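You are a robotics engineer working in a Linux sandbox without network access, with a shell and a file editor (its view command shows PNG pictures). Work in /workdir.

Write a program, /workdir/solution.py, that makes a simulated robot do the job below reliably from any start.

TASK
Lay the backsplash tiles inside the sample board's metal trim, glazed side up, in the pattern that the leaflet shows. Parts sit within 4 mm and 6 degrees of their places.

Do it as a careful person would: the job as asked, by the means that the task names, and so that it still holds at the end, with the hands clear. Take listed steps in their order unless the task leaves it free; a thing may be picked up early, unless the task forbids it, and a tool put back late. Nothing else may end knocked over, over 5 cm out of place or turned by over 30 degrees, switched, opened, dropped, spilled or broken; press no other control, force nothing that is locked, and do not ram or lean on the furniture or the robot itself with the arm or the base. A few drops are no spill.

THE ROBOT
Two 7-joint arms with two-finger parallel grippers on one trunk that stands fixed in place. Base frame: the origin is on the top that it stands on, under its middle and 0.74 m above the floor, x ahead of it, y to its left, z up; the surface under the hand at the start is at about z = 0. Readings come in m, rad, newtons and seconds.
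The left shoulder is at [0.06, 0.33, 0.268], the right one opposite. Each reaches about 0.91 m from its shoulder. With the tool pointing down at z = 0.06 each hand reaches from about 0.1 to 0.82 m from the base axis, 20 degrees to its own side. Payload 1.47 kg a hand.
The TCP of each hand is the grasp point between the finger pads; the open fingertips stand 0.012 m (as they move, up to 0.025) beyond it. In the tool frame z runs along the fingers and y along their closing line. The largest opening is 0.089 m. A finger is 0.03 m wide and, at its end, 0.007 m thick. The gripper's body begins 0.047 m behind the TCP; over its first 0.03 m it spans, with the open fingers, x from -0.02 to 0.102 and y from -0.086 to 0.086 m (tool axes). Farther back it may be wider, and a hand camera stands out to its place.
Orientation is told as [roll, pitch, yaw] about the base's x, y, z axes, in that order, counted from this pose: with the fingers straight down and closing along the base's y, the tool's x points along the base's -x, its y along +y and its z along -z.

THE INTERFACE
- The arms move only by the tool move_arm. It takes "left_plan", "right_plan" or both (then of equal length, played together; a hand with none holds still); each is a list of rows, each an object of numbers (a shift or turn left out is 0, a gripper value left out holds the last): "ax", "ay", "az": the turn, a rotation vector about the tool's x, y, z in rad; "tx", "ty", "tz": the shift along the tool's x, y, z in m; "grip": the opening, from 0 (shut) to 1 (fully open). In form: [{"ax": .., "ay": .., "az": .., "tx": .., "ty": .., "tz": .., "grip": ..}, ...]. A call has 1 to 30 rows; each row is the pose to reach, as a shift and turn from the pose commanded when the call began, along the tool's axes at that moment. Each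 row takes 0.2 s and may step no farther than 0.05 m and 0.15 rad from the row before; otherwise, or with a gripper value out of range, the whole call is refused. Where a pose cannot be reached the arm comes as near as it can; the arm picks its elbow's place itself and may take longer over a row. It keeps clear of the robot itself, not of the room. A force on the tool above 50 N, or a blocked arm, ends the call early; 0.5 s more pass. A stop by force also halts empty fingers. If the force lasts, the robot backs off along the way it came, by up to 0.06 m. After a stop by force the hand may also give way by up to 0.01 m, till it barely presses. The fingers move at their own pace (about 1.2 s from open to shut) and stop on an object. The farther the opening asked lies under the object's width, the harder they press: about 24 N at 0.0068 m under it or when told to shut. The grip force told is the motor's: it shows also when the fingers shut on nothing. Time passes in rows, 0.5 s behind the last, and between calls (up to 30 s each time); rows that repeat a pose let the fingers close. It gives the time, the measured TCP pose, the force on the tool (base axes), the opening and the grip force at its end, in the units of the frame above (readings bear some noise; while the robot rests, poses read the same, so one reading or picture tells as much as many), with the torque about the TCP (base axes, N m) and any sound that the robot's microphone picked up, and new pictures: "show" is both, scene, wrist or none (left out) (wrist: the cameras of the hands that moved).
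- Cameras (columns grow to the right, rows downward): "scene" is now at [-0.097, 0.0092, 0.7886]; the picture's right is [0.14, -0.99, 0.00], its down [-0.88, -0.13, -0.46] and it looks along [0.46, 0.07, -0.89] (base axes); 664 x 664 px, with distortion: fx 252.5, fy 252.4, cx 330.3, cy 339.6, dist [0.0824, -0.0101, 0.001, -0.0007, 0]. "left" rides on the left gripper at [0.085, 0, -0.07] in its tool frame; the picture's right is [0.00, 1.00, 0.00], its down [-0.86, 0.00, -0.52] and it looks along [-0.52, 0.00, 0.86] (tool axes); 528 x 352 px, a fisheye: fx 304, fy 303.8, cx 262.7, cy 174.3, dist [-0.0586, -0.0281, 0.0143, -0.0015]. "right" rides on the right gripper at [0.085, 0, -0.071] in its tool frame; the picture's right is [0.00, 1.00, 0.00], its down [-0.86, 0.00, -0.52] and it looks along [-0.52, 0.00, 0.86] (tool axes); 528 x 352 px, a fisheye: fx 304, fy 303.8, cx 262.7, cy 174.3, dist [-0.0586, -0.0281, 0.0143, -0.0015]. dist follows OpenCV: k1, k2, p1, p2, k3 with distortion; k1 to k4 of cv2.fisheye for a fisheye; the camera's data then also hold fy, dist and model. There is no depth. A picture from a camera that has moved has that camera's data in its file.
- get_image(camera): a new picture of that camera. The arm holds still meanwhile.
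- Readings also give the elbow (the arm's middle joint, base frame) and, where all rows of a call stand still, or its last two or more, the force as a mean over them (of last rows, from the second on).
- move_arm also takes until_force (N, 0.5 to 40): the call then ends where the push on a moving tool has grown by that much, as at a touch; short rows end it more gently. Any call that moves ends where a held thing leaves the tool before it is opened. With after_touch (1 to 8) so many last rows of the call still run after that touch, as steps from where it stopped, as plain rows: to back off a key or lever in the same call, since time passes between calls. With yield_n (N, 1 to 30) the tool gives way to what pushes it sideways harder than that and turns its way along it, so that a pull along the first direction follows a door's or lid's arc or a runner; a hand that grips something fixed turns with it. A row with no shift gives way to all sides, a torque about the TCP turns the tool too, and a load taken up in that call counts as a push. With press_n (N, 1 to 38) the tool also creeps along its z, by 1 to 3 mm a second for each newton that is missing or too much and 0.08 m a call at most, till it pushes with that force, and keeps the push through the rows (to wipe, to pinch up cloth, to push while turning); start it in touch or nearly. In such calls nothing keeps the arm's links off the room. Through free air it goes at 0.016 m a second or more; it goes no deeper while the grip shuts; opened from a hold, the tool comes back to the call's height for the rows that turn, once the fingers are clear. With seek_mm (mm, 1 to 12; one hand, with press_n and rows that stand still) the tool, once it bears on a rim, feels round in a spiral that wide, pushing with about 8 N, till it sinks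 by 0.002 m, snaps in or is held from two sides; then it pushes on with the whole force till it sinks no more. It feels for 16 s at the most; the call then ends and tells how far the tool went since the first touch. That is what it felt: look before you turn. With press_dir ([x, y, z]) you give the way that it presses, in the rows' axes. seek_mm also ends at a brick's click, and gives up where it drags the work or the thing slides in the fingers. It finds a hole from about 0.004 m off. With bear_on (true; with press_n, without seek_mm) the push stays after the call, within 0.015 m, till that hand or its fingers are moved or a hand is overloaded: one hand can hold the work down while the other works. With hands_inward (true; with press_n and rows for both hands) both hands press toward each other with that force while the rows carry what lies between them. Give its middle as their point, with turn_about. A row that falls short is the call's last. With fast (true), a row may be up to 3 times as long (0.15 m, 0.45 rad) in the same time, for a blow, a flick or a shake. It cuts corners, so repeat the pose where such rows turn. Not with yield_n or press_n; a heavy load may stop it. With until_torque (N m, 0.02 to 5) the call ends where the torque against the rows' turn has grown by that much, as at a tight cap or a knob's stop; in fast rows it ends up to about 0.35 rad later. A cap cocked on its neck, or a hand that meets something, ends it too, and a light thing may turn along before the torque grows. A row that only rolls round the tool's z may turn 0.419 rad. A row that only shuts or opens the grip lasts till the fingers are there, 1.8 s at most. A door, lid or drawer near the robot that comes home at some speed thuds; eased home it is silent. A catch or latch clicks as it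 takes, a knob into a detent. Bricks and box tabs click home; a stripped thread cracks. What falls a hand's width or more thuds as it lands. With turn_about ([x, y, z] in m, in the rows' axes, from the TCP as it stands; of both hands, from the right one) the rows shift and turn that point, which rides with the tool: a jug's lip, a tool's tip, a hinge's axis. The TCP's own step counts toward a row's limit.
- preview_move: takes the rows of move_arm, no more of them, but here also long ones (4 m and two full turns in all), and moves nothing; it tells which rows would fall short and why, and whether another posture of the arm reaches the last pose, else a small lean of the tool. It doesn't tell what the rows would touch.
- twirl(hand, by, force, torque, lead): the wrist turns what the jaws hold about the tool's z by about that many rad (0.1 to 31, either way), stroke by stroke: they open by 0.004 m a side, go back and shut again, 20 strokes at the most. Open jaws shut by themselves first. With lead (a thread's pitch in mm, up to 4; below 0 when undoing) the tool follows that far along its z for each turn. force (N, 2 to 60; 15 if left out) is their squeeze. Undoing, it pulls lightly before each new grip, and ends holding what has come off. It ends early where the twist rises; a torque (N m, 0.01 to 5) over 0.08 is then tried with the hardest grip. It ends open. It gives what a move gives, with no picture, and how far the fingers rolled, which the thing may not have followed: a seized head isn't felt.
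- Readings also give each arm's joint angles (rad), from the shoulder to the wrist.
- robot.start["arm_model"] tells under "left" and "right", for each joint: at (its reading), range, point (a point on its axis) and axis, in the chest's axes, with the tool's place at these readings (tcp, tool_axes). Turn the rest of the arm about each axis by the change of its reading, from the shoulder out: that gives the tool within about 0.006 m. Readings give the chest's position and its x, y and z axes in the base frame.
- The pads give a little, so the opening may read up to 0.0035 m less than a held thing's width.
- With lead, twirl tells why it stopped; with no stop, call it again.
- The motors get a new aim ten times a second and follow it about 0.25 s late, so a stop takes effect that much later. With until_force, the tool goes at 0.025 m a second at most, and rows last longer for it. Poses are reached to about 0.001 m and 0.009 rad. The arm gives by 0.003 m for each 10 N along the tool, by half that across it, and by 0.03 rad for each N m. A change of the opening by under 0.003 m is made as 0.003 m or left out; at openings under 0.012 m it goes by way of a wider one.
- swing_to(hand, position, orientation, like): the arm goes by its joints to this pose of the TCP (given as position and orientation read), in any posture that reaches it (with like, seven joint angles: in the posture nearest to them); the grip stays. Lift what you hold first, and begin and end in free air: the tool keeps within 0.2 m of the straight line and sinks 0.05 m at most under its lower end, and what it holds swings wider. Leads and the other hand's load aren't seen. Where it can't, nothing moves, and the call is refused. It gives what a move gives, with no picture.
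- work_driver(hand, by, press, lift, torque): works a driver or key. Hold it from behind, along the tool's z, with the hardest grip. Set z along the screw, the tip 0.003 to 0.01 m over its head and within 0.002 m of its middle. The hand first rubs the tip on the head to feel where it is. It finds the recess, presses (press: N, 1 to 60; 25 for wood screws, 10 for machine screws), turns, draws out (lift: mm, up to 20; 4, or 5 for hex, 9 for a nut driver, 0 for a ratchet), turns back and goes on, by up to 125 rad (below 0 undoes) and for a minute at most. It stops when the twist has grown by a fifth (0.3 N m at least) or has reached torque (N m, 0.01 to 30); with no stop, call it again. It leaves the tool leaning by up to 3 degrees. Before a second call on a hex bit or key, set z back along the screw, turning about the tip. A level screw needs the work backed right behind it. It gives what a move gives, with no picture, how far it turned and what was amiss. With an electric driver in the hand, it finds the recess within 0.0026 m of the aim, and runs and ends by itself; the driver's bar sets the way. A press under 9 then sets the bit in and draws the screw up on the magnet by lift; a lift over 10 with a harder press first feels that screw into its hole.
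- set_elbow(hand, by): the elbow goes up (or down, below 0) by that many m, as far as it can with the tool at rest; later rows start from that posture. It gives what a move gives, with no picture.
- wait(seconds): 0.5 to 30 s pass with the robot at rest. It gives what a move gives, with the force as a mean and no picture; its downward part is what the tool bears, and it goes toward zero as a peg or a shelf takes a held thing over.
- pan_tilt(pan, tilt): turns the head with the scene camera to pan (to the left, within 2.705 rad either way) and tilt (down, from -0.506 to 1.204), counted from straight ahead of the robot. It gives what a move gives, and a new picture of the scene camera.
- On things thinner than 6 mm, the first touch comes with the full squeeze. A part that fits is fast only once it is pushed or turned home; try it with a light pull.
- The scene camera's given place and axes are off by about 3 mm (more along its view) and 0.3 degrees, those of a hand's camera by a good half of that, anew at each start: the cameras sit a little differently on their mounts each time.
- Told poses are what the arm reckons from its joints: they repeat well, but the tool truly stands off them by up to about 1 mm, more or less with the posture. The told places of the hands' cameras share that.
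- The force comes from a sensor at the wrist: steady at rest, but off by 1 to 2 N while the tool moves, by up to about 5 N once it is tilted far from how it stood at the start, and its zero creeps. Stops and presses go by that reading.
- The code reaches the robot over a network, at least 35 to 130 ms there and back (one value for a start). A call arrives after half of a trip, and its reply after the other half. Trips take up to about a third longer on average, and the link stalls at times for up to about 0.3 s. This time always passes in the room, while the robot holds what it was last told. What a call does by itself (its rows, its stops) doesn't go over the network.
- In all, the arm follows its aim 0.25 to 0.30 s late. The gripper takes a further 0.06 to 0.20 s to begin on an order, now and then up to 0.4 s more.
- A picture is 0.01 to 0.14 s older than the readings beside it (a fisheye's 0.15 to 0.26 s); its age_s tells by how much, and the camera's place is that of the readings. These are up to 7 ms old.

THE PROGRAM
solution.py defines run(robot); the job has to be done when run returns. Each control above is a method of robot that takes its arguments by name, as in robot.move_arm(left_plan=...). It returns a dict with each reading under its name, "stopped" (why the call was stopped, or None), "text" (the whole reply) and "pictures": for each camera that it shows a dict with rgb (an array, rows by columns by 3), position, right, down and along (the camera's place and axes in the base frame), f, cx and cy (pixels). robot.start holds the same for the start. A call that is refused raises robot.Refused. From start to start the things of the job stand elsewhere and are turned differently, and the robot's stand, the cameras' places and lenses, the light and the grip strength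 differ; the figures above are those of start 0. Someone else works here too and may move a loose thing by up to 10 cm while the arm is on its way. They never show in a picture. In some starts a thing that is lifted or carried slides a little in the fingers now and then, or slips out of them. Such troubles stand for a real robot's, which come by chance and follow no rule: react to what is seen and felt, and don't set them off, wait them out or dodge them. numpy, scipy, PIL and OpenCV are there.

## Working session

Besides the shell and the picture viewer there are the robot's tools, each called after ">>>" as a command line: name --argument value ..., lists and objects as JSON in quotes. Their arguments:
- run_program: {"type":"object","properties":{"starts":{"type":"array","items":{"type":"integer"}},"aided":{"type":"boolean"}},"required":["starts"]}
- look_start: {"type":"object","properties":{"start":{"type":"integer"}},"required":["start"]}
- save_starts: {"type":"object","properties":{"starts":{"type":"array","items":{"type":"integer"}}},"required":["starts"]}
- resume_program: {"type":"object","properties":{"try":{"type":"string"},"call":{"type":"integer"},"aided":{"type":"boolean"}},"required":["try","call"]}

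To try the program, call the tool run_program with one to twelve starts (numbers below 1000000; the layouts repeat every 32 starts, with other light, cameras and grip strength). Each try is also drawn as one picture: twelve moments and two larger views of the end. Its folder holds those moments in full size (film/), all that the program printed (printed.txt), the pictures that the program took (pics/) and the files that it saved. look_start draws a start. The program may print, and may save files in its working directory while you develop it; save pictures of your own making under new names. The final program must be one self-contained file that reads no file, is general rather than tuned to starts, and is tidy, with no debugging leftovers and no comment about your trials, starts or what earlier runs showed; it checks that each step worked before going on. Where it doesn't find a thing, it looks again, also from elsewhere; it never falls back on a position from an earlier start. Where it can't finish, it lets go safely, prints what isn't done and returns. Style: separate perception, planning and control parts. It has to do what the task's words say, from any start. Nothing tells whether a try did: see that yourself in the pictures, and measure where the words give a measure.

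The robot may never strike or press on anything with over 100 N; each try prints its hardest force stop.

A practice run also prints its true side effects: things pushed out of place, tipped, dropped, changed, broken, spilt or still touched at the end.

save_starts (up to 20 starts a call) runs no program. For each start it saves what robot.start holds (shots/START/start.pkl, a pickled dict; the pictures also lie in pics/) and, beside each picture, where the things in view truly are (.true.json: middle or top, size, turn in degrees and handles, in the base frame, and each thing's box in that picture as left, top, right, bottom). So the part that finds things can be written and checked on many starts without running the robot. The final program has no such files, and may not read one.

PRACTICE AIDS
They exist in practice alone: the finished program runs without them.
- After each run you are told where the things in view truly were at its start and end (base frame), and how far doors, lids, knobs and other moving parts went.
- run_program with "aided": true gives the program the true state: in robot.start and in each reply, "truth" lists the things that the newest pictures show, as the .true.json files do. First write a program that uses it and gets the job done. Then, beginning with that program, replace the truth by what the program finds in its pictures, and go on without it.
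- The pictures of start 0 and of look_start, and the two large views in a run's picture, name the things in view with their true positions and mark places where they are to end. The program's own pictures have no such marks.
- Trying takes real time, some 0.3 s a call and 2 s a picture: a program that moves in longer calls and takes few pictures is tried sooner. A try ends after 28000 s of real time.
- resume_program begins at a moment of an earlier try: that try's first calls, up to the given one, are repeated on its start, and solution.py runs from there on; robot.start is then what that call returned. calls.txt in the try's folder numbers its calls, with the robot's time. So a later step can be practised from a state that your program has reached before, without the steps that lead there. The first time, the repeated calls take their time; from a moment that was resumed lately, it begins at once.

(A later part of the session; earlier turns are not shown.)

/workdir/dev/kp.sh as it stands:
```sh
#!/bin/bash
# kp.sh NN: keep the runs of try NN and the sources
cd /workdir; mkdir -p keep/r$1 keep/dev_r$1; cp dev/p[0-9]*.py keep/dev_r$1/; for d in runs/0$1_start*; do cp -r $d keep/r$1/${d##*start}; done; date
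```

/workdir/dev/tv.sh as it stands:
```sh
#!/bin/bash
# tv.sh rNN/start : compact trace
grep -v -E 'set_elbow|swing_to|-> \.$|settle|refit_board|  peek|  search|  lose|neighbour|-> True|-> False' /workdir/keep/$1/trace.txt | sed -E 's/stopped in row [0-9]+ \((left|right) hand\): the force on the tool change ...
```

>>> run_program --starts '[115,112,106,60,61,62,63,64,66,67,68,69]'

```text
start 115: the program ran to its end; ended at 741 s after 451 calls; force stops 0; side effects: none; picture: runs/030_start115/film.png
truly, at the start (base frame, m): tile sample board middle [0.346, -0.019, 0.015], turned -90.0 degrees; angled tile middle [0.309, -0.248, 0.006], turned -83.0 degrees; angled tile middle [0.559, 0.335, 0.006], turned -71.0 degrees; liner tile middle [0.556, -0.368, 0.006], turned -91.0 degrees; mini subway tile middle [0.218, 0.243, 0.006], turned -114.0 degrees; mini subway tile middle [0.298, -0.328, 0.006], turned -94.0 degrees; flower tile middle [0.513, 0.069, 0.006], turned 36.0 degrees; mini subway tile middle [0.391, 0.253, 0.006], turned -107.0 degrees; mini subway tile middle [0.184, -0.399, 0.006], turned 166.0 degrees; liner tile middle [0.365, 0.527, 0.006], turned 139.0 degrees; angled tile middle [0.511, -0.131, 0.006], turned -10.0 degrees; angled tile middle [0.351, 0.355, 0.006], turned -60.0 degrees; leaflet middle [0.671, 0.041, 0.133], turned -90.0 degrees
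truly, at the end (base frame, m): tile sample board middle [0.346, -0.019, 0.015], turned -90.0 degrees; angled tile middle [0.379, -0.144, 0.026], turned 90.0 degrees; angled tile middle [0.327, -0.145, 0.026], turned -89.0 degrees; liner tile middle [0.352, 0.071, 0.026], turned -89.0 degrees; mini subway tile middle [0.403, -0.042, 0.026], turned -179.0 degrees; mini subway tile middle [0.377, 0.034, 0.026], turned -89.0 degrees; flower tile middle [0.35, -0.017, 0.026], turned 0.0 degrees; mini subway tile middle [0.301, 0.008, 0.026], turned -180.0 degrees; mini subway tile middle [0.326, -0.066, 0.026], turned -90.0 degrees; liner tile middle [0.352, -0.105, 0.026], turned 90.0 degrees; angled tile middle [0.377, 0.107, 0.026], turned 91.0 degrees; angled tile middle [0.325, 0.107, 0.026], turned -89.0 degrees
All tiles are laid.
{'carry': 16, 'drag': 5, 'turn_over': 1, 'topple': 0, 'set_down': 1, 'lose': 8, 'review': 0, 'check_board': 1, 'feels_laid': 0} blocked 1 stops 33

start 112: the program ran to its end; ended at 670 s after 421 calls; force stops 0; side effects: none; picture: runs/030_start112/film.png
truly, at the start (base frame, m): tile sample board middle [0.349, 0.0, 0.015], turned -90.0 degrees; angled tile middle [0.29, -0.283, 0.006], turned -171.0 degrees; angled tile middle [0.52, 0.296, 0.006], turned -94.0 degrees; liner tile middle [0.327, -0.44, 0.006], turned -99.0 degrees; mini subway tile middle [0.236, 0.242, 0.006], turned -53.0 degrees; mini subway tile middle [0.18, -0.226, 0.006], turned 85.0 degrees; flower tile middle [0.515, -0.071, 0.006], turned -118.0 degrees; mini subway tile middle [0.519, 0.148, 0.006], turned -157.0 degrees; mini subway tile middle [0.525, -0.198, 0.006], turned 176.0 degrees; liner tile middle [0.504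, 0.501, 0.006], turned 177.0 degrees; angled tile middle [0.427, -0.293, 0.006], turned -165.0 degrees; angled tile middle [0.35, 0.357, 0.006], turned -107.0 degrees; leaflet middle [0.679, -0.02, 0.133], turned -90.0 degrees
truly, at the end (base frame, m): tile sample board middle [0.349, 0.0, 0.015], turned -90.0 degrees; angled tile middle [0.329, 0.126, 0.026], turned -90.0 degrees; angled tile middle [0.329, -0.126, 0.026], turned -90.0 degrees; liner tile middle [0.356, -0.085, 0.026], turned -90.0 degrees; mini subway tile middle [0.405, -0.023, 0.026], turned -1.0 degrees; mini subway tile middle [0.33, -0.047, 0.026], turned 91.0 degrees; flower tile middle [0.354, 0.002, 0.026], turned -89.0 degrees; mini subway tile middle [0.38, 0.051, 0.026], turned 90.0 degrees; mini subway tile middle [0.305, 0.026, 0.026], turned -180.0 degrees; liner tile middle [0.355, 0.088, 0.026], turned 90.0 degrees; angled tile middle [0.381, 0.126, 0.026], turned 90.0 degrees; angled tile middle [0.381, -0.126, 0.026], turned 90.0 degrees
All tiles are laid.
{'carry': 15, 'drag': 5, 'turn_over': 0, 'topple': 0, 'set_down': 0, 'lose': 7, 'review': 0, 'check_board': 1, 'feels_laid': 0} blocked 1 stops 28

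start 106: the program ran to its end; ended at 723 s after 458 calls; force stops 0; side effects: none; picture: runs/030_start106/film.png
truly, at the start (base frame, m): tile sample board middle [0.367, 0.114, 0.015], turned -94.0 degrees; angled tile middle [0.132, -0.041, 0.006], turned -96.0 degrees; angled tile middle [0.362, 0.629, 0.006], turned -94.0 degrees; liner tile middle [0.318, -0.342, 0.006], turned -56.0 degrees; mini subway tile middle [0.168, 0.412, 0.006], turned -4.0 degrees; mini subway tile middle [0.157, -0.225, 0.006], turned 22.0 degrees; flower tile middle [0.534, 0.079, 0.006], turned -68.0 degrees; mini subway tile middle [0.51, 0.361, 0.006], turned -94.0 degrees; mini subway tile middle [0.435, -0.166, 0.006], turned 68.0 degrees; liner tile middle [0.528, 0.464, 0.006], turned 49.0 degrees; angled tile middle [0.621, -0.27, 0.006], turned 33.0 degrees; angled tile middle [0.334, 0.438, 0.006], turned -73.0 degrees; leaflet middle [0.679, 0.08, 0.133], turned -90.0 degrees
truly, at the end (base frame, m): tile sample board middle [0.367, 0.114, 0.015], turned -94.0 degrees; angled tile middle [0.391, -0.014, 0.026], turned 87.0 degrees; angled tile middle [0.407, 0.237, 0.026], turned 86.0 degrees; liner tile middle [0.369, 0.028, 0.026], turned -94.0 degrees; mini subway tile middle [0.346, 0.066, 0.026], turned -94.0 degrees; mini subway tile middle [0.423, 0.087, 0.026], turned -4.0 degrees; flower tile middle [0.374, 0.114, 0.026], turned -4.0 degrees; mini subway tile middle [0.402, 0.162, 0.026], turned -94.0 degrees; mini subway tile middle [0.324, 0.143, 0.026], turned 177.0 degrees; liner tile middle [0.38, 0.202, 0.026], turned -93.0 degrees; angled tile middle [0.34, -0.01, 0.026], turned -93.0 degrees; angled tile middle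 [0.358, 0.24, 0.026], turned -94.0 degrees
All tiles are laid.
{'carry': 16, 'drag': 8, 'turn_over': 0, 'topple': 0, 'set_down': 0, 'lose': 8, 'review': 0, 'check_board': 1, 'feels_laid': 0} blocked 1 stops 37

start 60: the program ran to its end; ended at 756 s after 486 calls; force stops 0; side effects: none; picture: runs/030_start60/film.png
truly, at the start (base frame, m): tile sample board middle [0.256, -0.006, 0.015], turned -8.0 degrees; angled tile middle [0.186, -0.212, 0.006], turned -80.0 degrees; angled tile middle [0.276, 0.37, 0.006], turned -80.0 degrees; liner tile middle [0.403, -0.25, 0.006], turned -171.0 degrees; mini subway tile middle [0.212, 0.54, 0.006], turned 177.0 degrees; mini subway tile middle [0.268, -0.337, 0.006], turned 167.0 degrees; flower tile middle [0.378, 0.171, 0.006], turned -165.0 degrees; mini subway tile middle [0.494, 0.298, 0.006], turned 96.0 degrees; mini subway tile middle [0.38, -0.47, 0.006], turned 96.0 degrees; liner tile middle [0.442, 0.447, 0.006], turned 151.0 degrees; angled tile middle [0.485, -0.29, 0.006], turned -169.0 degrees; angled tile middle [0.264, 0.271, 0.006], turned 82.0 degrees; leaflet middle [0.575, 0.038, 0.133], turned -92.0 degrees
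truly, at the end (base frame, m): tile sample board middle [0.256, -0.006, 0.015], turned -8.0 degrees; angled tile middle [0.385, 0.008, 0.026], turned 173.0 degrees; angled tile middle [0.378, -0.044, 0.026], turned -8.0 degrees; liner tile middle [0.169, 0.013, 0.026], turned 172.0 degrees; mini subway tile middle [0.224, -0.047, 0.026], turned 82.0 degrees; mini subway tile middle [0.288, 0.046, 0.026], turned -98.0 degrees; flower tile middle [0.256, -0.002, 0.026], turned 172.0 degrees; mini subway tile middle [0.302, -0.032, 0.026], turned -8.0 degrees; mini subway tile middle [0.21, 0.031, 0.026], turned 173.0 degrees; liner tile middle [0.343, -0.012, 0.026], turned -8.0 degrees; angled tile middle [0.136, 0.042, 0.026], turned 172.0 degrees; angled tile middle [0.129, -0.009, 0.026], turned -8.0 degrees
All tiles are laid.
{'carry': 15, 'drag': 13, 'turn_over': 0, 'topple': 0, 'set_down': 0, 'lose': 8, 'review': 0, 'check_board': 1, 'feels_laid': 0} blocked 1 stops 48

start 61: the program ran to its end; ended at 685 s after 433 calls; force stops 0; side effects: none; picture: runs/030_start61/film.png
truly, at the start (base frame, m): tile sample board middle [0.255, 0.026, 0.015], turned -178.0 degrees; angled tile middle [0.219, -0.217, 0.006], turned -92.0 degrees; angled tile middle [0.471, 0.345, 0.006], turned -152.0 degrees; liner tile middle [0.398, -0.512, 0.006], turned 141.0 degrees; mini subway tile middle [0.292, 0.229, 0.006], turned 3.0 degrees; mini subway tile middle [0.262, -0.346, 0.006], turned -97.0 degrees; flower tile middle [0.506, 0.135, 0.006], turned -124.0 degrees; mini subway tile middle [0.48, 0.239, 0.006], turned 97.0 degrees; mini subway tile middle [0.406, -0.153, 0.006], turned -104.0 degrees; liner tile middle [0.392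, 0.513, 0.006], turned 78.0 degrees; angled tile middle [0.508, -0.304, 0.006], turned -103.0 degrees; angled tile middle [0.216, 0.41, 0.006], turned -83.0 degrees; leaflet middle [0.667, -0.023, 0.133], turned -87.0 degrees
truly, at the end (base frame, m): tile sample board middle [0.255, 0.026, 0.015], turned -178.0 degrees; angled tile middle [0.38, 0.049, 0.026], turned -178.0 degrees; angled tile middle [0.129, 0.043, 0.026], turned -178.0 degrees; liner tile middle [0.345, 0.022, 0.026], turned -178.0 degrees; mini subway tile middle [0.307, -0.004, 0.026], turned 2.0 degrees; mini subway tile middle [0.207, 0.044, 0.026], turned 2.0 degrees; flower tile middle [0.257, 0.021, 0.026], turned -178.0 degrees; mini subway tile middle [0.233, -0.031, 0.026], turned 92.0 degrees; mini subway tile middle [0.28, 0.071, 0.026], turned -88.0 degrees; liner tile middle [0.17, 0.017, 0.026], turned 1.0 degrees; angled tile middle [0.382, -0.002, 0.026], turned 2.0 degrees; angled tile middle [0.132, -0.009, 0.026], turned 1.0 degrees
All tiles are laid.
{'carry': 15, 'drag': 5, 'turn_over': 0, 'topple': 0, 'set_down': 0, 'lose': 6, 'review': 0, 'check_board': 1, 'feels_laid': 0} blocked 1 stops 29

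start 62: the program ran to its end; ended at 717 s after 436 calls; force stops 1, the hardest at 50 N; side effects: none; picture: runs/030_start62/film.png
truly, at the start (base frame, m): tile sample board middle [0.316, -0.091, 0.015], turned -90.0 degrees; angled tile middle [0.282, -0.34, 0.006], turned -80.0 degrees; angled tile middle [0.423, 0.215, 0.006], turned -103.0 degrees; liner tile middle [0.413, -0.552, 0.006], turned -58.0 degrees; mini subway tile middle [0.127, 0.002, 0.006], turned 113.0 degrees; mini subway tile middle [0.297, -0.487, 0.006], turned 180.0 degrees; flower tile middle [0.506, -0.169, 0.006], turned 179.0 degrees; mini subway tile middle [0.512, 0.128, 0.006], turned -104.0 degrees; mini subway tile middle [0.443, -0.375, 0.006], turned -119.0 degrees; liner tile middle [0.507, 0.334, 0.006], turned 107.0 degrees; angled tile middle [0.565, -0.481, 0.006], turned -179.0 degrees; angled tile middle [0.158, 0.212, 0.006], turned 118.0 degrees; leaflet middle [0.679, -0.12, 0.133], turned -90.0 degrees
truly, at the end (base frame, m): tile sample board middle [0.316, -0.091, 0.015], turned -90.0 degrees; angled tile middle [0.295, 0.034, 0.026], turned -90.0 degrees; angled tile middle [0.346, 0.034, 0.026], turned 90.0 degrees; liner tile middle [0.322, -0.178, 0.026], turned 90.0 degrees; mini subway tile middle [0.347, -0.04, 0.026], turned 90.0 degrees; mini subway tile middle [0.297, -0.141, 0.026], turned -90.0 degrees; flower tile middle [0.32, -0.091, 0.026], turned -180.0 degrees; mini subway tile middle [0.373, -0.116, 0.026], turned -179.0 degrees; mini subway tile middle [0.271, -0.065, 0.026], turned 0.0 degrees; liner tile middle [0.322, -0.003, 0.026], turned 90.0 degrees; angled tile middle [0.296, -0.217, 0.026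], turned -90.0 degrees; angled tile middle [0.345, -0.216, 0.026], turned 91.0 degrees
All tiles are laid.
{'carry': 17, 'drag': 5, 'turn_over': 0, 'topple': 0, 'set_down': 0, 'lose': 9, 'review': 0, 'check_board': 1, 'feels_laid': 0} blocked 0 stops 29

start 63: the program ran to its end; ended at 691 s after 403 calls; force stops 0; side effects: none; picture: runs/030_start63/film.png
truly, at the start (base frame, m): tile sample board middle [0.227, -0.008, 0.015], turned 99.0 degrees; angled tile middle [0.294, -0.25, 0.006], turned -89.0 degrees; angled tile middle [0.514, 0.332, 0.006], turned 30.0 degrees; liner tile middle [0.293, -0.374, 0.006], turned -138.0 degrees; mini subway tile middle [0.289, 0.296, 0.006], turned -33.0 degrees; mini subway tile middle [0.335, -0.539, 0.006], turned -178.0 degrees; flower tile middle [0.411, 0.14, 0.006], turned -6.0 degrees; mini subway tile middle [0.468, -0.113, 0.006], turned 146.0 degrees; mini subway tile middle [0.433, -0.244, 0.006], turned -78.0 degrees; liner tile middle [0.327, 0.504, 0.006], turned 126.0 degrees; angled tile middle [0.528, -0.399, 0.006], turned 39.0 degrees; angled tile middle [0.415, 0.267, 0.006], turned 167.0 degrees; leaflet middle [0.679, -0.02, 0.133], turned -90.0 degrees
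truly, at the end (base frame, m): tile sample board middle [0.227, -0.008, 0.015], turned 99.0 degrees; angled tile middle [0.266, -0.129, 0.026], turned 100.0 degrees; angled tile middle [0.216, -0.138, 0.026], turned -81.0 degrees; liner tile middle [0.235, -0.097, 0.026], turned -81.0 degrees; mini subway tile middle [0.167, 0.006, 0.026], turned -171.0 degrees; mini subway tile middle [0.238, 0.043, 0.026], turned -81.0 degrees; flower tile middle [0.22, -0.01, 0.026], turned 10.0 degrees; mini subway tile middle [0.273, -0.027, 0.026], turned -171.0 degrees; mini subway tile middle [0.204, -0.065, 0.026], turned -81.0 degrees; liner tile middle [0.207, 0.075, 0.026], turned 99.0 degrees; angled tile middle [0.227, 0.119, 0.026], turned 99.0 degrees; angled tile middle [0.178, 0.111, 0.026], turned -80.0 degrees
All tiles are laid.
{'carry': 17, 'drag': 5, 'turn_over': 0, 'topple': 0, 'set_down': 0, 'lose': 10, 'review': 0, 'check_board': 1, 'feels_laid': 0} blocked 0 stops 28

start 64: the program ran to its end; ended at 964 s after 491 calls; force stops 0; side effects: none; picture: runs/030_start64/film.png
truly, at the start (base frame, m): tile sample board middle [0.276, 0.047, 0.015], turned 178.0 degrees; angled tile middle [0.375, -0.184, 0.006], turned -20.0 degrees; angled tile middle [0.535, 0.438, 0.006], turned -91.0 degrees; liner tile middle [0.264, -0.367, 0.006], turned -92.0 degrees; mini subway tile middle [0.232, 0.308, 0.006], turned -126.0 degrees; mini subway tile middle [0.243, -0.222, 0.006], turned -87.0 degrees; flower tile middle [0.516, 0.342, 0.006], turned -92.0 degrees; mini subway tile middle [0.408, 0.296, 0.006], turned 129.0 degrees; mini subway tile middle [0.481, -0.161, 0.006], turned 26.0 degrees; liner tile middle [0.439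, 0.557, 0.006], turned -136.0 degrees; angled tile middle [0.444, -0.333, 0.006], turned -36.0 degrees; angled tile middle [0.17, 0.431, 0.006], turned -72.0 degrees; leaflet middle [0.667, 0.072, 0.133], turned -90.0 degrees
truly, at the end (base frame, m): tile sample board middle [0.276, 0.047, 0.015], turned 178.0 degrees; angled tile middle [0.402, 0.064, 0.026], turned 178.0 degrees; angled tile middle [0.151, 0.071, 0.026], turned 178.0 degrees; liner tile middle [0.365, 0.04, 0.026], turned -2.0 degrees; mini subway tile middle [0.23, 0.067, 0.026], turned 178.0 degrees; mini subway tile middle [0.253, -0.009, 0.026], turned -92.0 degrees; flower tile middle [0.279, 0.041, 0.026], turned 178.0 degrees; mini subway tile middle [0.305, 0.091, 0.026], turned 88.0 degrees; mini subway tile middle [0.328, 0.014, 0.026], turned -2.0 degrees; liner tile middle [0.193, 0.043, 0.026], turned -2.0 degrees; angled tile middle [0.401, 0.012, 0.026], turned -2.0 degrees; angled tile middle [0.15, 0.019, 0.026], turned -2.0 degrees
Not done: the white tile of step 8 couldn't be laid. Tiles not laid: 8 (white), 9 (liner).
{'carry': 16, 'drag': 5, 'turn_over': 0, 'topple': 0, 'set_down': 0, 'lose': 8, 'review': 0, 'check_board': 1, 'feels_laid': 0} blocked 4 stops 34

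start 66: the program ran to its end; ended at 656 s after 408 calls; force stops 1, the hardest at 50 N; side effects: none; picture: runs/030_start66/film.png
truly, at the start (base frame, m): tile sample board middle [0.324, 0.109, 0.015], turned -94.0 degrees; angled tile middle [0.254, -0.185, 0.006], turned -61.0 degrees; angled tile middle [0.472, 0.446, 0.006], turned -103.0 degrees; liner tile middle [0.441, -0.348, 0.006], turned 33.0 degrees; mini subway tile middle [0.325, 0.378, 0.006], turned -110.0 degrees; mini subway tile middle [0.261, -0.347, 0.006], turned 23.0 degrees; flower tile middle [0.524, 0.054, 0.006], turned 126.0 degrees; mini subway tile middle [0.484, 0.355, 0.006], turned -97.0 degrees; mini subway tile middle [0.423, -0.122, 0.006], turned 87.0 degrees; liner tile middle [0.478, 0.572, 0.006], turned -60.0 degrees; angled tile middle [0.566, -0.225, 0.006], turned -64.0 degrees; angled tile middle [0.153, 0.494, 0.006], turned -26.0 degrees; leaflet middle [0.681, 0.07, 0.133], turned -89.0 degrees
truly, at the end (base frame, m): tile sample board middle [0.324, 0.109, 0.015], turned -94.0 degrees; angled tile middle [0.312, 0.236, 0.026], turned -94.0 degrees; angled tile middle [0.362, 0.233, 0.026], turned 86.0 degrees; liner tile middle [0.325, 0.022, 0.026], turned 86.0 degrees; mini subway tile middle [0.283, 0.138, 0.026], turned 176.0 degrees; mini subway tile middle [0.304, 0.06, 0.026], turned 86.0 degrees; flower tile middle [0.331, 0.11, 0.026], turned 86.0 degrees; mini subway tile middle [0.359, 0.16, 0.026], turned -94.0 degrees; mini subway tile middle [0.38, 0.082, 0.026], turned 176.0 degrees; liner tile middle [0.337, 0.198, 0.026], turned -94.0 degrees; angled tile middle [0.296, -0.015, 0.026], turned -94.0 degrees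; angled tile middle [0.348, -0.018, 0.026], turned 86.0 degrees
All tiles are laid.
{'carry': 16, 'drag': 5, 'turn_over': 0, 'topple': 0, 'set_down': 0, 'lose': 8, 'review': 0, 'check_board': 1, 'feels_laid': 0} blocked 2 stops 32

start 67: the program ran to its end; ended at 652 s after 430 calls; force stops 0; side effects: none; picture: runs/030_start67/film.png
truly, at the start (base frame, m): tile sample board middle [0.349, 0.0, 0.015], turned -90.0 degrees; angled tile middle [0.112, -0.175, 0.006], turned -53.0 degrees; angled tile middle [0.407, 0.278, 0.006], turned 149.0 degrees; liner tile middle [0.359, -0.381, 0.006], turned 87.0 degrees; mini subway tile middle [0.491, 0.516, 0.006], turned 50.0 degrees; mini subway tile middle [0.356, -0.301, 0.006], turned -78.0 degrees; flower tile middle [0.518, 0.01, 0.006], turned 6.0 degrees; mini subway tile middle [0.516, 0.184, 0.006], turned -29.0 degrees; mini subway tile middle [0.357, -0.222, 0.006], turned 95.0 degrees; liner tile middle [0.368, 0.425, 0.006], turned 35.0 degrees; angled tile middle [0.489, -0.273, 0.006], turned 179.0 degrees; angled tile middle [0.215, 0.266, 0.006], turned -5.0 degrees; leaflet middle [0.679, -0.02, 0.133], turned -90.0 degrees
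truly, at the end (base frame, m): tile sample board middle [0.349, 0.0, 0.015], turned -90.0 degrees; angled tile middle [0.381, -0.125, 0.026], turned 90.0 degrees; angled tile middle [0.381, 0.125, 0.026], turned 90.0 degrees; liner tile middle [0.355, -0.085, 0.026], turned 90.0 degrees; mini subway tile middle [0.33, -0.048, 0.026], turned -90.0 degrees; mini subway tile middle [0.305, 0.026, 0.026], turned 0.0 degrees; flower tile middle [0.355, 0.001, 0.026], turned -1.0 degrees; mini subway tile middle [0.38, 0.051, 0.026], turned -90.0 degrees; mini subway tile middle [0.406, -0.023, 0.026], turned 180.0 degrees; liner tile middle [0.354, 0.088, 0.026], turned 90.0 degrees; angled tile middle [0.329, -0.125, 0.026], turned -90.0 degrees; angled tile middle [0.331, 0.125, 0.026], turned -90.0 degrees
All tiles are laid.
{'carry': 16, 'drag': 7, 'turn_over': 0, 'topple': 0, 'set_down': 0, 'lose': 9, 'review': 0, 'check_board': 1, 'feels_laid': 0} blocked 4 stops 39

start 68: the program ran to its end; ended at 762 s after 186 calls; force stops 0; side effects: none; picture: runs/030_start68/film.png
truly, at the start (base frame, m): tile sample board middle [0.352, -0.064, 0.015], turned 172.0 degrees; angled tile middle [0.313, -0.257, 0.006], turned -89.0 degrees; angled tile middle [0.502, 0.476, 0.006], turned -159.0 degrees; liner tile middle [0.407, -0.465, 0.006], turned 48.0 degrees; mini subway tile middle [0.363, 0.276, 0.006], turned -121.0 degrees; mini subway tile middle [0.227, -0.339, 0.006], turned 67.0 degrees; flower tile middle [0.501, 0.115, 0.006], turned 112.0 degrees; mini subway tile middle [0.594, 0.293, 0.006], turned 136.0 degrees; mini subway tile middle [0.473, -0.239, 0.006], turned -98.0 degrees; liner tile middle [0.185, 0.253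, 0.006], turned 57.0 degrees; angled tile middle [0.485, -0.326, 0.006], turned 94.0 degrees; angled tile middle [0.342, 0.135, 0.006], turned 143.0 degrees; leaflet middle [0.669, -0.043, 0.133], turned -93.0 degrees
truly, at the end (base frame, m): tile sample board middle [0.352, -0.064, 0.015], turned 172.0 degrees; angled tile middle [0.313, -0.257, 0.006], turned -89.0 degrees; angled tile middle [0.502, 0.476, 0.006], turned -159.0 degrees; liner tile middle [0.438, -0.083, 0.026], turned 172.0 degrees; mini subway tile middle [0.363, 0.276, 0.006], turned -121.0 degrees; mini subway tile middle [0.227, -0.339, 0.006], turned 67.0 degrees; flower tile middle [0.501, 0.115, 0.006], turned 112.0 degrees; mini subway tile middle [0.594, 0.293, 0.006], turned 136.0 degrees; mini subway tile middle [0.526, -0.114, 0.025], turned 32.0 degrees; liner tile middle [0.185, 0.253, 0.006], turned 57.0 degrees; angled tile middle [0.472, -0.113, 0.026], turned -8.0 degrees; angled tile middle [0.48, -0.062, 0.026], turned 172.0 degrees
Not done: the white tile of step 4 couldn't be laid. Tiles not laid: 4 (white), 5 (white), 6 (flower), 7 (white), 8 (white), 9 (liner), 10 (yellow), 11 (green).
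{'carry': 4, 'drag': 1, 'turn_over': 0, 'topple': 0, 'set_down': 0, 'lose': 2, 'review': 0, 'check_board': 0, 'feels_laid': 0} blocked 0 stops 8

start 69: the program ran to its end; ended at 735 s after 487 calls; force stops 0; side effects: none; picture: runs/030_start69/film.png
truly, at the start (base frame, m): tile sample board middle [0.299, 0.046, 0.015], turned 27.0 degrees; angled tile middle [0.332, -0.238, 0.006], turned 178.0 degrees; angled tile middle [0.449, 0.4, 0.006], turned -87.0 degrees; liner tile middle [0.293, -0.368, 0.006], turned -50.0 degrees; mini subway tile middle [0.261, 0.291, 0.006], turned -66.0 degrees; mini subway tile middle [0.544, -0.417, 0.006], turned 52.0 degrees; flower tile middle [0.557, 0.318, 0.006], turned 132.0 degrees; mini subway tile middle [0.434, 0.293, 0.006], turned -85.0 degrees; mini subway tile middle [0.431, -0.2, 0.006], turned -90.0 degrees; liner tile middle [0.411, 0.502, 0.006], turned 78.0 degrees; angled tile middle [0.556, -0.235, 0.006], turned -125.0 degrees; angled tile middle [0.3, 0.416, 0.006], turned -91.0 degrees; leaflet middle [0.638, 0.049, 0.133], turned -88.0 degrees
truly, at the end (base frame, m): tile sample board middle [0.299, 0.046, 0.015], turned 27.0 degrees; angled tile middle [0.197, -0.029, 0.026], turned 27.0 degrees; angled tile middle [0.174, 0.014, 0.026], turned -153.0 degrees; liner tile middle [0.217, 0.012, 0.026], turned 27.0 degrees; mini subway tile middle [0.351, 0.052, 0.026], turned -153.0 degrees; mini subway tile middle [0.296, -0.005, 0.026], turned 117.0 degrees; flower tile middle [0.296, 0.049, 0.026], turned 27.0 degrees; mini subway tile middle [0.295, 0.108, 0.026], turned -63.0 degrees; mini subway tile middle [0.238, 0.051, 0.026], turned 27.0 degrees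; liner tile middle [0.374, 0.09, 0.026], turned 27.0 degrees; angled tile middle [0.42, 0.086, 0.026], turned 27.0 degrees; angled tile middle [0.397, 0.131, 0.026], turned -153.0 degrees
All tiles are laid.
{'carry': 15, 'drag': 8, 'turn_over': 0, 'topple': 0, 'set_down': 1, 'lose': 6, 'review': 1, 'check_board': 2, 'feels_laid': 0} blocked 5 stops 36
```

```bash
cd /workdir; dev/kp.sh 30; dev/tv.sh r30/68 200 | tail -60
```

```text
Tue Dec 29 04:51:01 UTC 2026
 #151 picture scene t 216.2
 #152 picture left t 216.2
 #153 picture right t 216.2
 choose_tiles  -> [flower(501.2 114.2 12.0 | 21.74 t0.0)q0.96, white(594.8 289.9 12.0 | 135.38 t0.0)q0.96, white(364.3 274.5 12.0 | 58.60 t0.0)q0.96, white(228.0 -339.5 12.0 | 66.45 t0.0)q0.94, liner(
advance 3
 #154 picture scene t 216.2
 #155 picture left t 216.2
 #156 picture right t 216.2
 choose_tiles  -> [white(594.9 290.0 12.0 | 135.40 t0.0)q0.97, flower(501.2 114.2 12.0 | 21.82 t0.0)q0.97, white(364.3 274.5 12.0 | 58.59 t0.0)q0.96, white(228.0 -339.5 12.0 | 66.42 t0.0)q0.94, liner(
advance 3
 #157 picture scene t 216.2
 #158 picture left t 216.2
 #159 picture right t 216.2
 choose_tiles  -> [flower(501.2 114.2 12.0 | 21.76 t0.0)q0.97, white(594.8 289.9 12.0 | 135.37 t0.0)q0.96, white(364.3 274.5 12.0 | 58.54 t0.0)q0.96, white(228.0 -339.5 12.0 | 66.44 t0.0)q0.94, liner(
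advance 3
 #160 picture scene t 216.2
 #161 picture left t 216.2
 #162 picture right t 216.2
 choose_tiles  -> [flower(499.4 117.6 12.0 | 22.08 t0.0)q0.97, white(594.8 289.9 12.0 | 135.36 t0.0)q0.96, white(364.3 274.5 12.0 | 58.51 t0.0)q0.96, white(228.0 -339.5 12.0 | 66.45 t0.0)q0.94, yellow
advance 3
 #163 picture scene t 216.2
 #164 picture left t 216.2
 #165 picture right t 216.2
 choose_tiles  -> [flower(499.4 117.6 12.0 | 21.91 t0.0)q0.97, white(594.8 289.9 12.0 | 135.39 t0.0)q0.96, white(364.3 274.4 12.0 | 58.60 t0.0)q0.96, white(228.0 -339.5 12.0 | 66.38 t0.0)q0.94, yellow
advance 3
 #166 picture scene t 216.2
 #167 picture left t 216.2
 #168 picture right t 216.2
 choose_tiles  -> [flower(501.2 114.2 12.0 | 21.77 t0.0)q0.96, white(594.8 289.9 12.0 | 135.42 t0.0)q0.96, white(364.3 274.5 12.0 | 58.58 t0.0)q0.96, white(228.0 -339.5 12.0 | 66.42 t0.0)q0.94, liner(
advance 3
 #169 picture scene t 216.2
 #170 picture left t 216.2
 #171 picture right t 216.2
 choose_tiles  -> [flower(501.2 114.3 12.0 | 21.75 t0.0)q0.96, white(594.8 289.9 12.0 | 135.41 t0.0)q0.96, white(364.3 274.5 12.0 | 58.58 t0.0)q0.96, white(227.9 -339.5 12.0 | 66.42 t0.0)q0.94, liner(
advance 3
 #172 picture scene t 216.2
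 #173 picture left t 216.2
 #174 picture right t 216.2
 choose_tiles  -> [flower(501.2 114.2 12.0 | 21.79 t0.0)q0.96, white(594.8 289.9 12.0 | 135.31 t0.0)q0.96, white(364.3 274.4 12.0 | 58.60 t0.0)q0.96, white(228.0 -339.5 12.0 | 66.44 t0.0)q0.94, yellow
advance 3
 #175 picture scene t 216.2
 #176 picture left t 216.2
 #177 picture right t 216.2
 choose_tiles  -> [flower(501.2 114.2 12.0 | 21.80 t0.0)q0.97, white(594.8 289.9 12.0 | 135.34 t0.0)q0.96, white(364.3 274.4 12.0 | 58.64 t0.0)q0.96, white(228.0 -339.5 12.0 | 66.41 t0.0)q0.94, liner(
advance 3
 #178 picture scene t 216.2
 #179 picture left t 216.2
 #180 picture right t 216.2
 choose_tiles  -> [flower(501.2 114.2 12.0 | 21.78 t0.0)q0.97, white(594.8 289.9 12.0 | 135.37 t0.0)q0.96, white(364.3 274.4 12.0 | 58.63 t0.0)q0.96, white(228.0 -339.5 12.0 | 66.46 t0.0)q0.94, yellow
advance 3
 #181 picture scene t 216.2
 #182 picture left t 216.2
 #183 picture right t 216.2
 choose_tiles  -> [flower(499.4 117.6 12.0 | 21.90 t0.0)q0.97, white(594.8 289.9 12.0 | 135.41 t0.0)q0.96, white(364.3 274.4 12.0 | 58.61 t0.0)q0.96, white(228.0 -339.5 12.0 | 66.48 t0.0)q0.94, yellow
advance 3
 #184 picture scene t 216.2
 #185 picture left t 216.2
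 #186 picture right t 216.2
 choose_tiles  -> [flower(499.5 117.6 12.0 | 21.97 t0.0)q0.97, white(594.8 289.9 12.0 | 135.38 t0.0)q0.96, white(364.3 274.5 12.0 | 58.63 t0.0)q0.96, white(228.0 -339.5 12.0 | 66.45 t0.0)q0.94, liner(
advance 3
```

```bash
cd /workdir; grep -n -i -B3 -A2 'above 50\|50 N\|over the limit' keep/r30/62/trace.txt keep/r30/66/trace.txt | cut -c1-330 | head -40; grep -h 'stop:' keep/r30/62/trace.txt keep/r30/66/trace.txt | sed -E 's/[0-9.]+//g' | cut -c1-120 | sort | uniq -c | sort -rn | head
```

```text
keep/r30/62/trace.txt-119-advance 1
keep/r30/62/trace.txt-120- drag left Drag left yellow(357.1 38.6 41.0 | 92.15 t0.0)q0.88 touch(368.8 42.1 65.4 | 46.95 t0.0) by [-0.01   -0.0054]
keep/r30/62/trace.txt-121-  #111 stop: stopped in row 11 (left hand): the force on the tool changed by as much as was asked; the commanded pose now lies on the row's line, as far along as the tool got [0.3694, 0.0413, 0.0652] F [0.0, 0.2, 0.3] T [-0.02, -0.01, 0.0] w 0.0 []
keep/r30/62/trace.txt:122:  #112 stop: stopped in row 4 (left hand): the force on the tool passed its limit at 50 N (the readings are from after the stop); the commanded pose is now the measured one [0.3591, 0.0367, 0.0631] F [-1.2, 0.3, 2.2] T [-0.01, 0.01, 0.0] w 0.0 []
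keep/r30/62/trace.txt-123-  #113 stop: stopped in row 3 (left hand): it sank and bears again, or is held from two sides; the commanded pose is now the measured one [0.3562, 0.0341, 0.0562] F [-0.1, 0.2, 0.3] T [-0.02, -0.03, 0.0] w 0.0 []
keep/r30/62/trace.txt-124-  peek [0.3446 0.0307 0.041 ] 0.14 left
--
keep/r30/66/trace.txt-183- drag left Drag left white(267.2 143.7 42.3 | 175.96 t1.7)q0.84 touch(270.1 142.0 66.6 | 48.11 t0.0) by [ 0.0134 -0.0054]
keep/r30/66/trace.txt-184-  #163 set_elbow left [0.147, -0.494, 0.661, 2.861, 0.447, 0.733, 1.246] -> [0.284, -0.456, 0.508, 2.868, 0.332, 0.705, 1.332] 1.0s time_s: 242.9 left_position: [0.2699, 0.1414, 0.0916] left_o
keep/r30/66/trace.txt-185-  #164 stop: stopped in row 10 (left hand): the force on the tool changed by as much as was asked; the commanded pose now lies on the row's line, as far along as the tool got [0.2699, 0.1413, 0.0675] F [-0.2, -0.1, 0.1] T [0.04, -0.01, 0.01] w 0.0 []
keep/r30/66/trace.txt:186:  #165 stop: stopped in row 5 (left hand): the force on the tool passed its limit at 50 N (the readings are from after the stop); the commanded pose is now the measured one [0.2783, 0.1396, 0.0639] F [-0.6, -0.4, -0.2] T [0.05, -0.05, 0.0] w 0.0 []
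keep/r30/66/trace.txt-187-  #166 stop: None [0.2783, 0.1344, 0.0634] F [3.1, 0.1, 3.8] T [0.02, -0.06, 0.03] w 0.0 []
keep/r30/66/trace.txt-188-  peek [0.2754 0.1361 0.0423] 0.14 left
     12   # stop: stopped in row  (left hand): the force on the tool changed by as much as was asked; the commanded pose now lie
     10    # stop: stopped in row  (right hand): the force on the tool changed by as much as was asked; the commanded pose now l
      9    # stop: stopped in row  (left hand): the force on the tool changed by as much as was asked; the commanded pose now li
      6   # stop: stopped in row  (right hand): the force on the tool changed by as much as was asked; the commanded pose now li
      3   # stop: stopped in row  (right hand): the held thing left the tool; the commanded pose is now the measured one [, -, ]
      3   # stop: None [, , ] F [-, -, ] T [, -, ] w  []
      2   # stop: stopped in row  (left hand): the force on the tool passed its limit at  N (the readings are from after the sto
      2   # stop: stopped in row  (left hand): it sank and bears again, or is held from two sides; the commanded pose is now the
      2   # stop: None [, , ] F [-, -, -] T [, -, ] w  []
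      2   # stop: None [, , ] F [-, , ] T [, -, -] w  []
```

```bash
cd /workdir; dev/tv.sh r30/68 260 | awk '/DROP/{c++} c>=2' | head -40; dev/tv.sh r30/68 2000 | grep choose_tiles | tail -1
```

```text
  DROP white (490.7 -107.4 59.0 | -126.86 t0.0)
  put_away right white(473.0 -239.7 12.0 | 81.91 t0.0)q0.97 (-0.1 0.0 18.4 | -90.00 t0.0) [(473.0 -239.7 12.0 | 81.91 t0.0)]
      #128 picture right t 207.9
     choose_tiles  -> [white(528.3 -113.9 31.3 | 31.64 t23.6)q0.84]
advance 3
 #130 picture scene t 216.2
 #131 picture left t 216.2
 #132 picture right t 216.2
 choose_tiles  -> [flower(499.4 117.7 12.0 | 21.94 t0.0)q0.97, white(594.8 289.9 12.0 | 135.40 t0.0)q0.96, white(364.2 274.5 12.0 | 58.56 t0.0)q0.96, white(228.0 -339.5 12.0 | 66.42 t0.0)q0.94, liner(186.6 252.5 12.0 | 56.57 t0.0)q0.90, yellow(503.4 472.5 12.0
advance 3
 #133 picture scene t 216.2
 #134 picture left t 216.2
 #135 picture right t 216.2
 choose_tiles  -> [flower(499.4 117.6 12.0 | 22.03 t0.0)q0.97, white(594.8 289.9 12.0 | 135.40 t0.0)q0.96, white(364.3 274.4 12.0 | 58.66 t0.0)q0.96, white(228.0 -339.5 12.0 | 66.49 t0.0)q0.94, yellow(503.3 472.4 12.0 | -158.72 t0.0)q0.90, liner(186.8 252.4 12
advance 3
 #136 picture scene t 216.2
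 #137 picture left t 216.2
 #138 picture right t 216.2
 choose_tiles  -> [flower(501.2 114.3 12.0 | 21.79 t0.0)q0.97, white(594.8 289.9 12.0 | 135.30 t0.0)q0.96, white(364.3 274.5 12.0 | 58.53 t0.0)q0.95, white(228.0 -339.5 12.0 | 66.45 t0.0)q0.94, liner(186.7 252.5 12.0 | 56.58 t0.0)q0.90, yellow(503.3 472.4 12.0
advance 3
 #139 picture scene t 216.2
 #140 picture left t 216.2
 #141 picture right t 216.2
 choose_tiles  -> [flower(501.2 114.2 12.0 | 21.83 t0.0)q0.97, white(594.8 289.9 12.0 | 135.38 t0.0)q0.96, white(364.3 274.5 12.0 | 58.51 t0.0)q0.96, white(228.0 -339.5 12.0 | 66.45 t0.0)q0.94, liner(186.8 252.4 12.0 | 56.58 t0.0)q0.90, yellow(503.3 472.4 12.0
advance 3
 #142 picture scene t 216.2
 #143 picture left t 216.2
 #144 picture right t 216.2
 choose_tiles  -> [flower(499.4 117.7 12.0 | 21.98 t0.0)q0.97, white(594.8 289.9 12.0 | 135.37 t0.0)q0.96, white(364.3 274.4 12.0 | 58.61 t0.0)q0.96, white(228.0 -339.5 12.0 | 66.44 t0.0)q0.94, liner(186.8 252.4 12.0 | 56.58 t0.0)q0.90, yellow(503.3 472.5 12.0
advance 3
 #145 picture scene t 216.2
 #146 picture left t 216.2
 #147 picture right t 216.2
 choose_tiles  -> [flower(501.2 114.2 12.0 | 21.80 t0.0)q0.97, white(594.8 289.9 12.0 | 135.37 t0.0)q0.96, white(364.3 274.4 12.0 | 58.64 t0.0)q0.96, white(228.0 -339.5 12.0 | 66.45 t0.0)q0.94, yellow(503.4 472.5 12.0 | -158.91 t0.0)q0.90, liner(186.7 252.4 12
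advance 3
 #148 picture scene t 216.2
 #149 picture left t 216.2
 #150 picture right t 216.2
 choose_tiles  -> [flower(499.4 117.6 12.0 | 21.96 t0.0)q0.97, white(594.8 289.9 12.0 | 135.39 t0.0)q0.96, white(364.3 274.4 12.0 | 58.58 t0.0)q0.96, white(228.0 -339.5 12.0 | 66.37 t0.0)q0.94, liner(186.8 252.4 12.0 | 56.59 t0.0)q0.91, yellow(503.3 472.4 12.0
advance 3
 choose_tiles  -> [flower(499.5 117.6 12.0 | 21.97 t0.0)q0.97, white(594.8 289.9 12.0 | 135.38 t0.0)q0.96, white(364.3 274.5 12.0 | 58.63 t0.0)q0.96, white(228.0 -339.5 12.0 | 66.45 t0.0)q0.94, liner(186.8 252.4 12.0 | 56.58 t0.0)q0.90, yellow(503.4 472.4 12.0 | -158.78 t0.0)q0.90, green(312.3 -257.1 12.0 | -89.05 t0.0)q0.89, white(525.6 -114.2 32.7 | 31.64 t24.4)q0.84]
```

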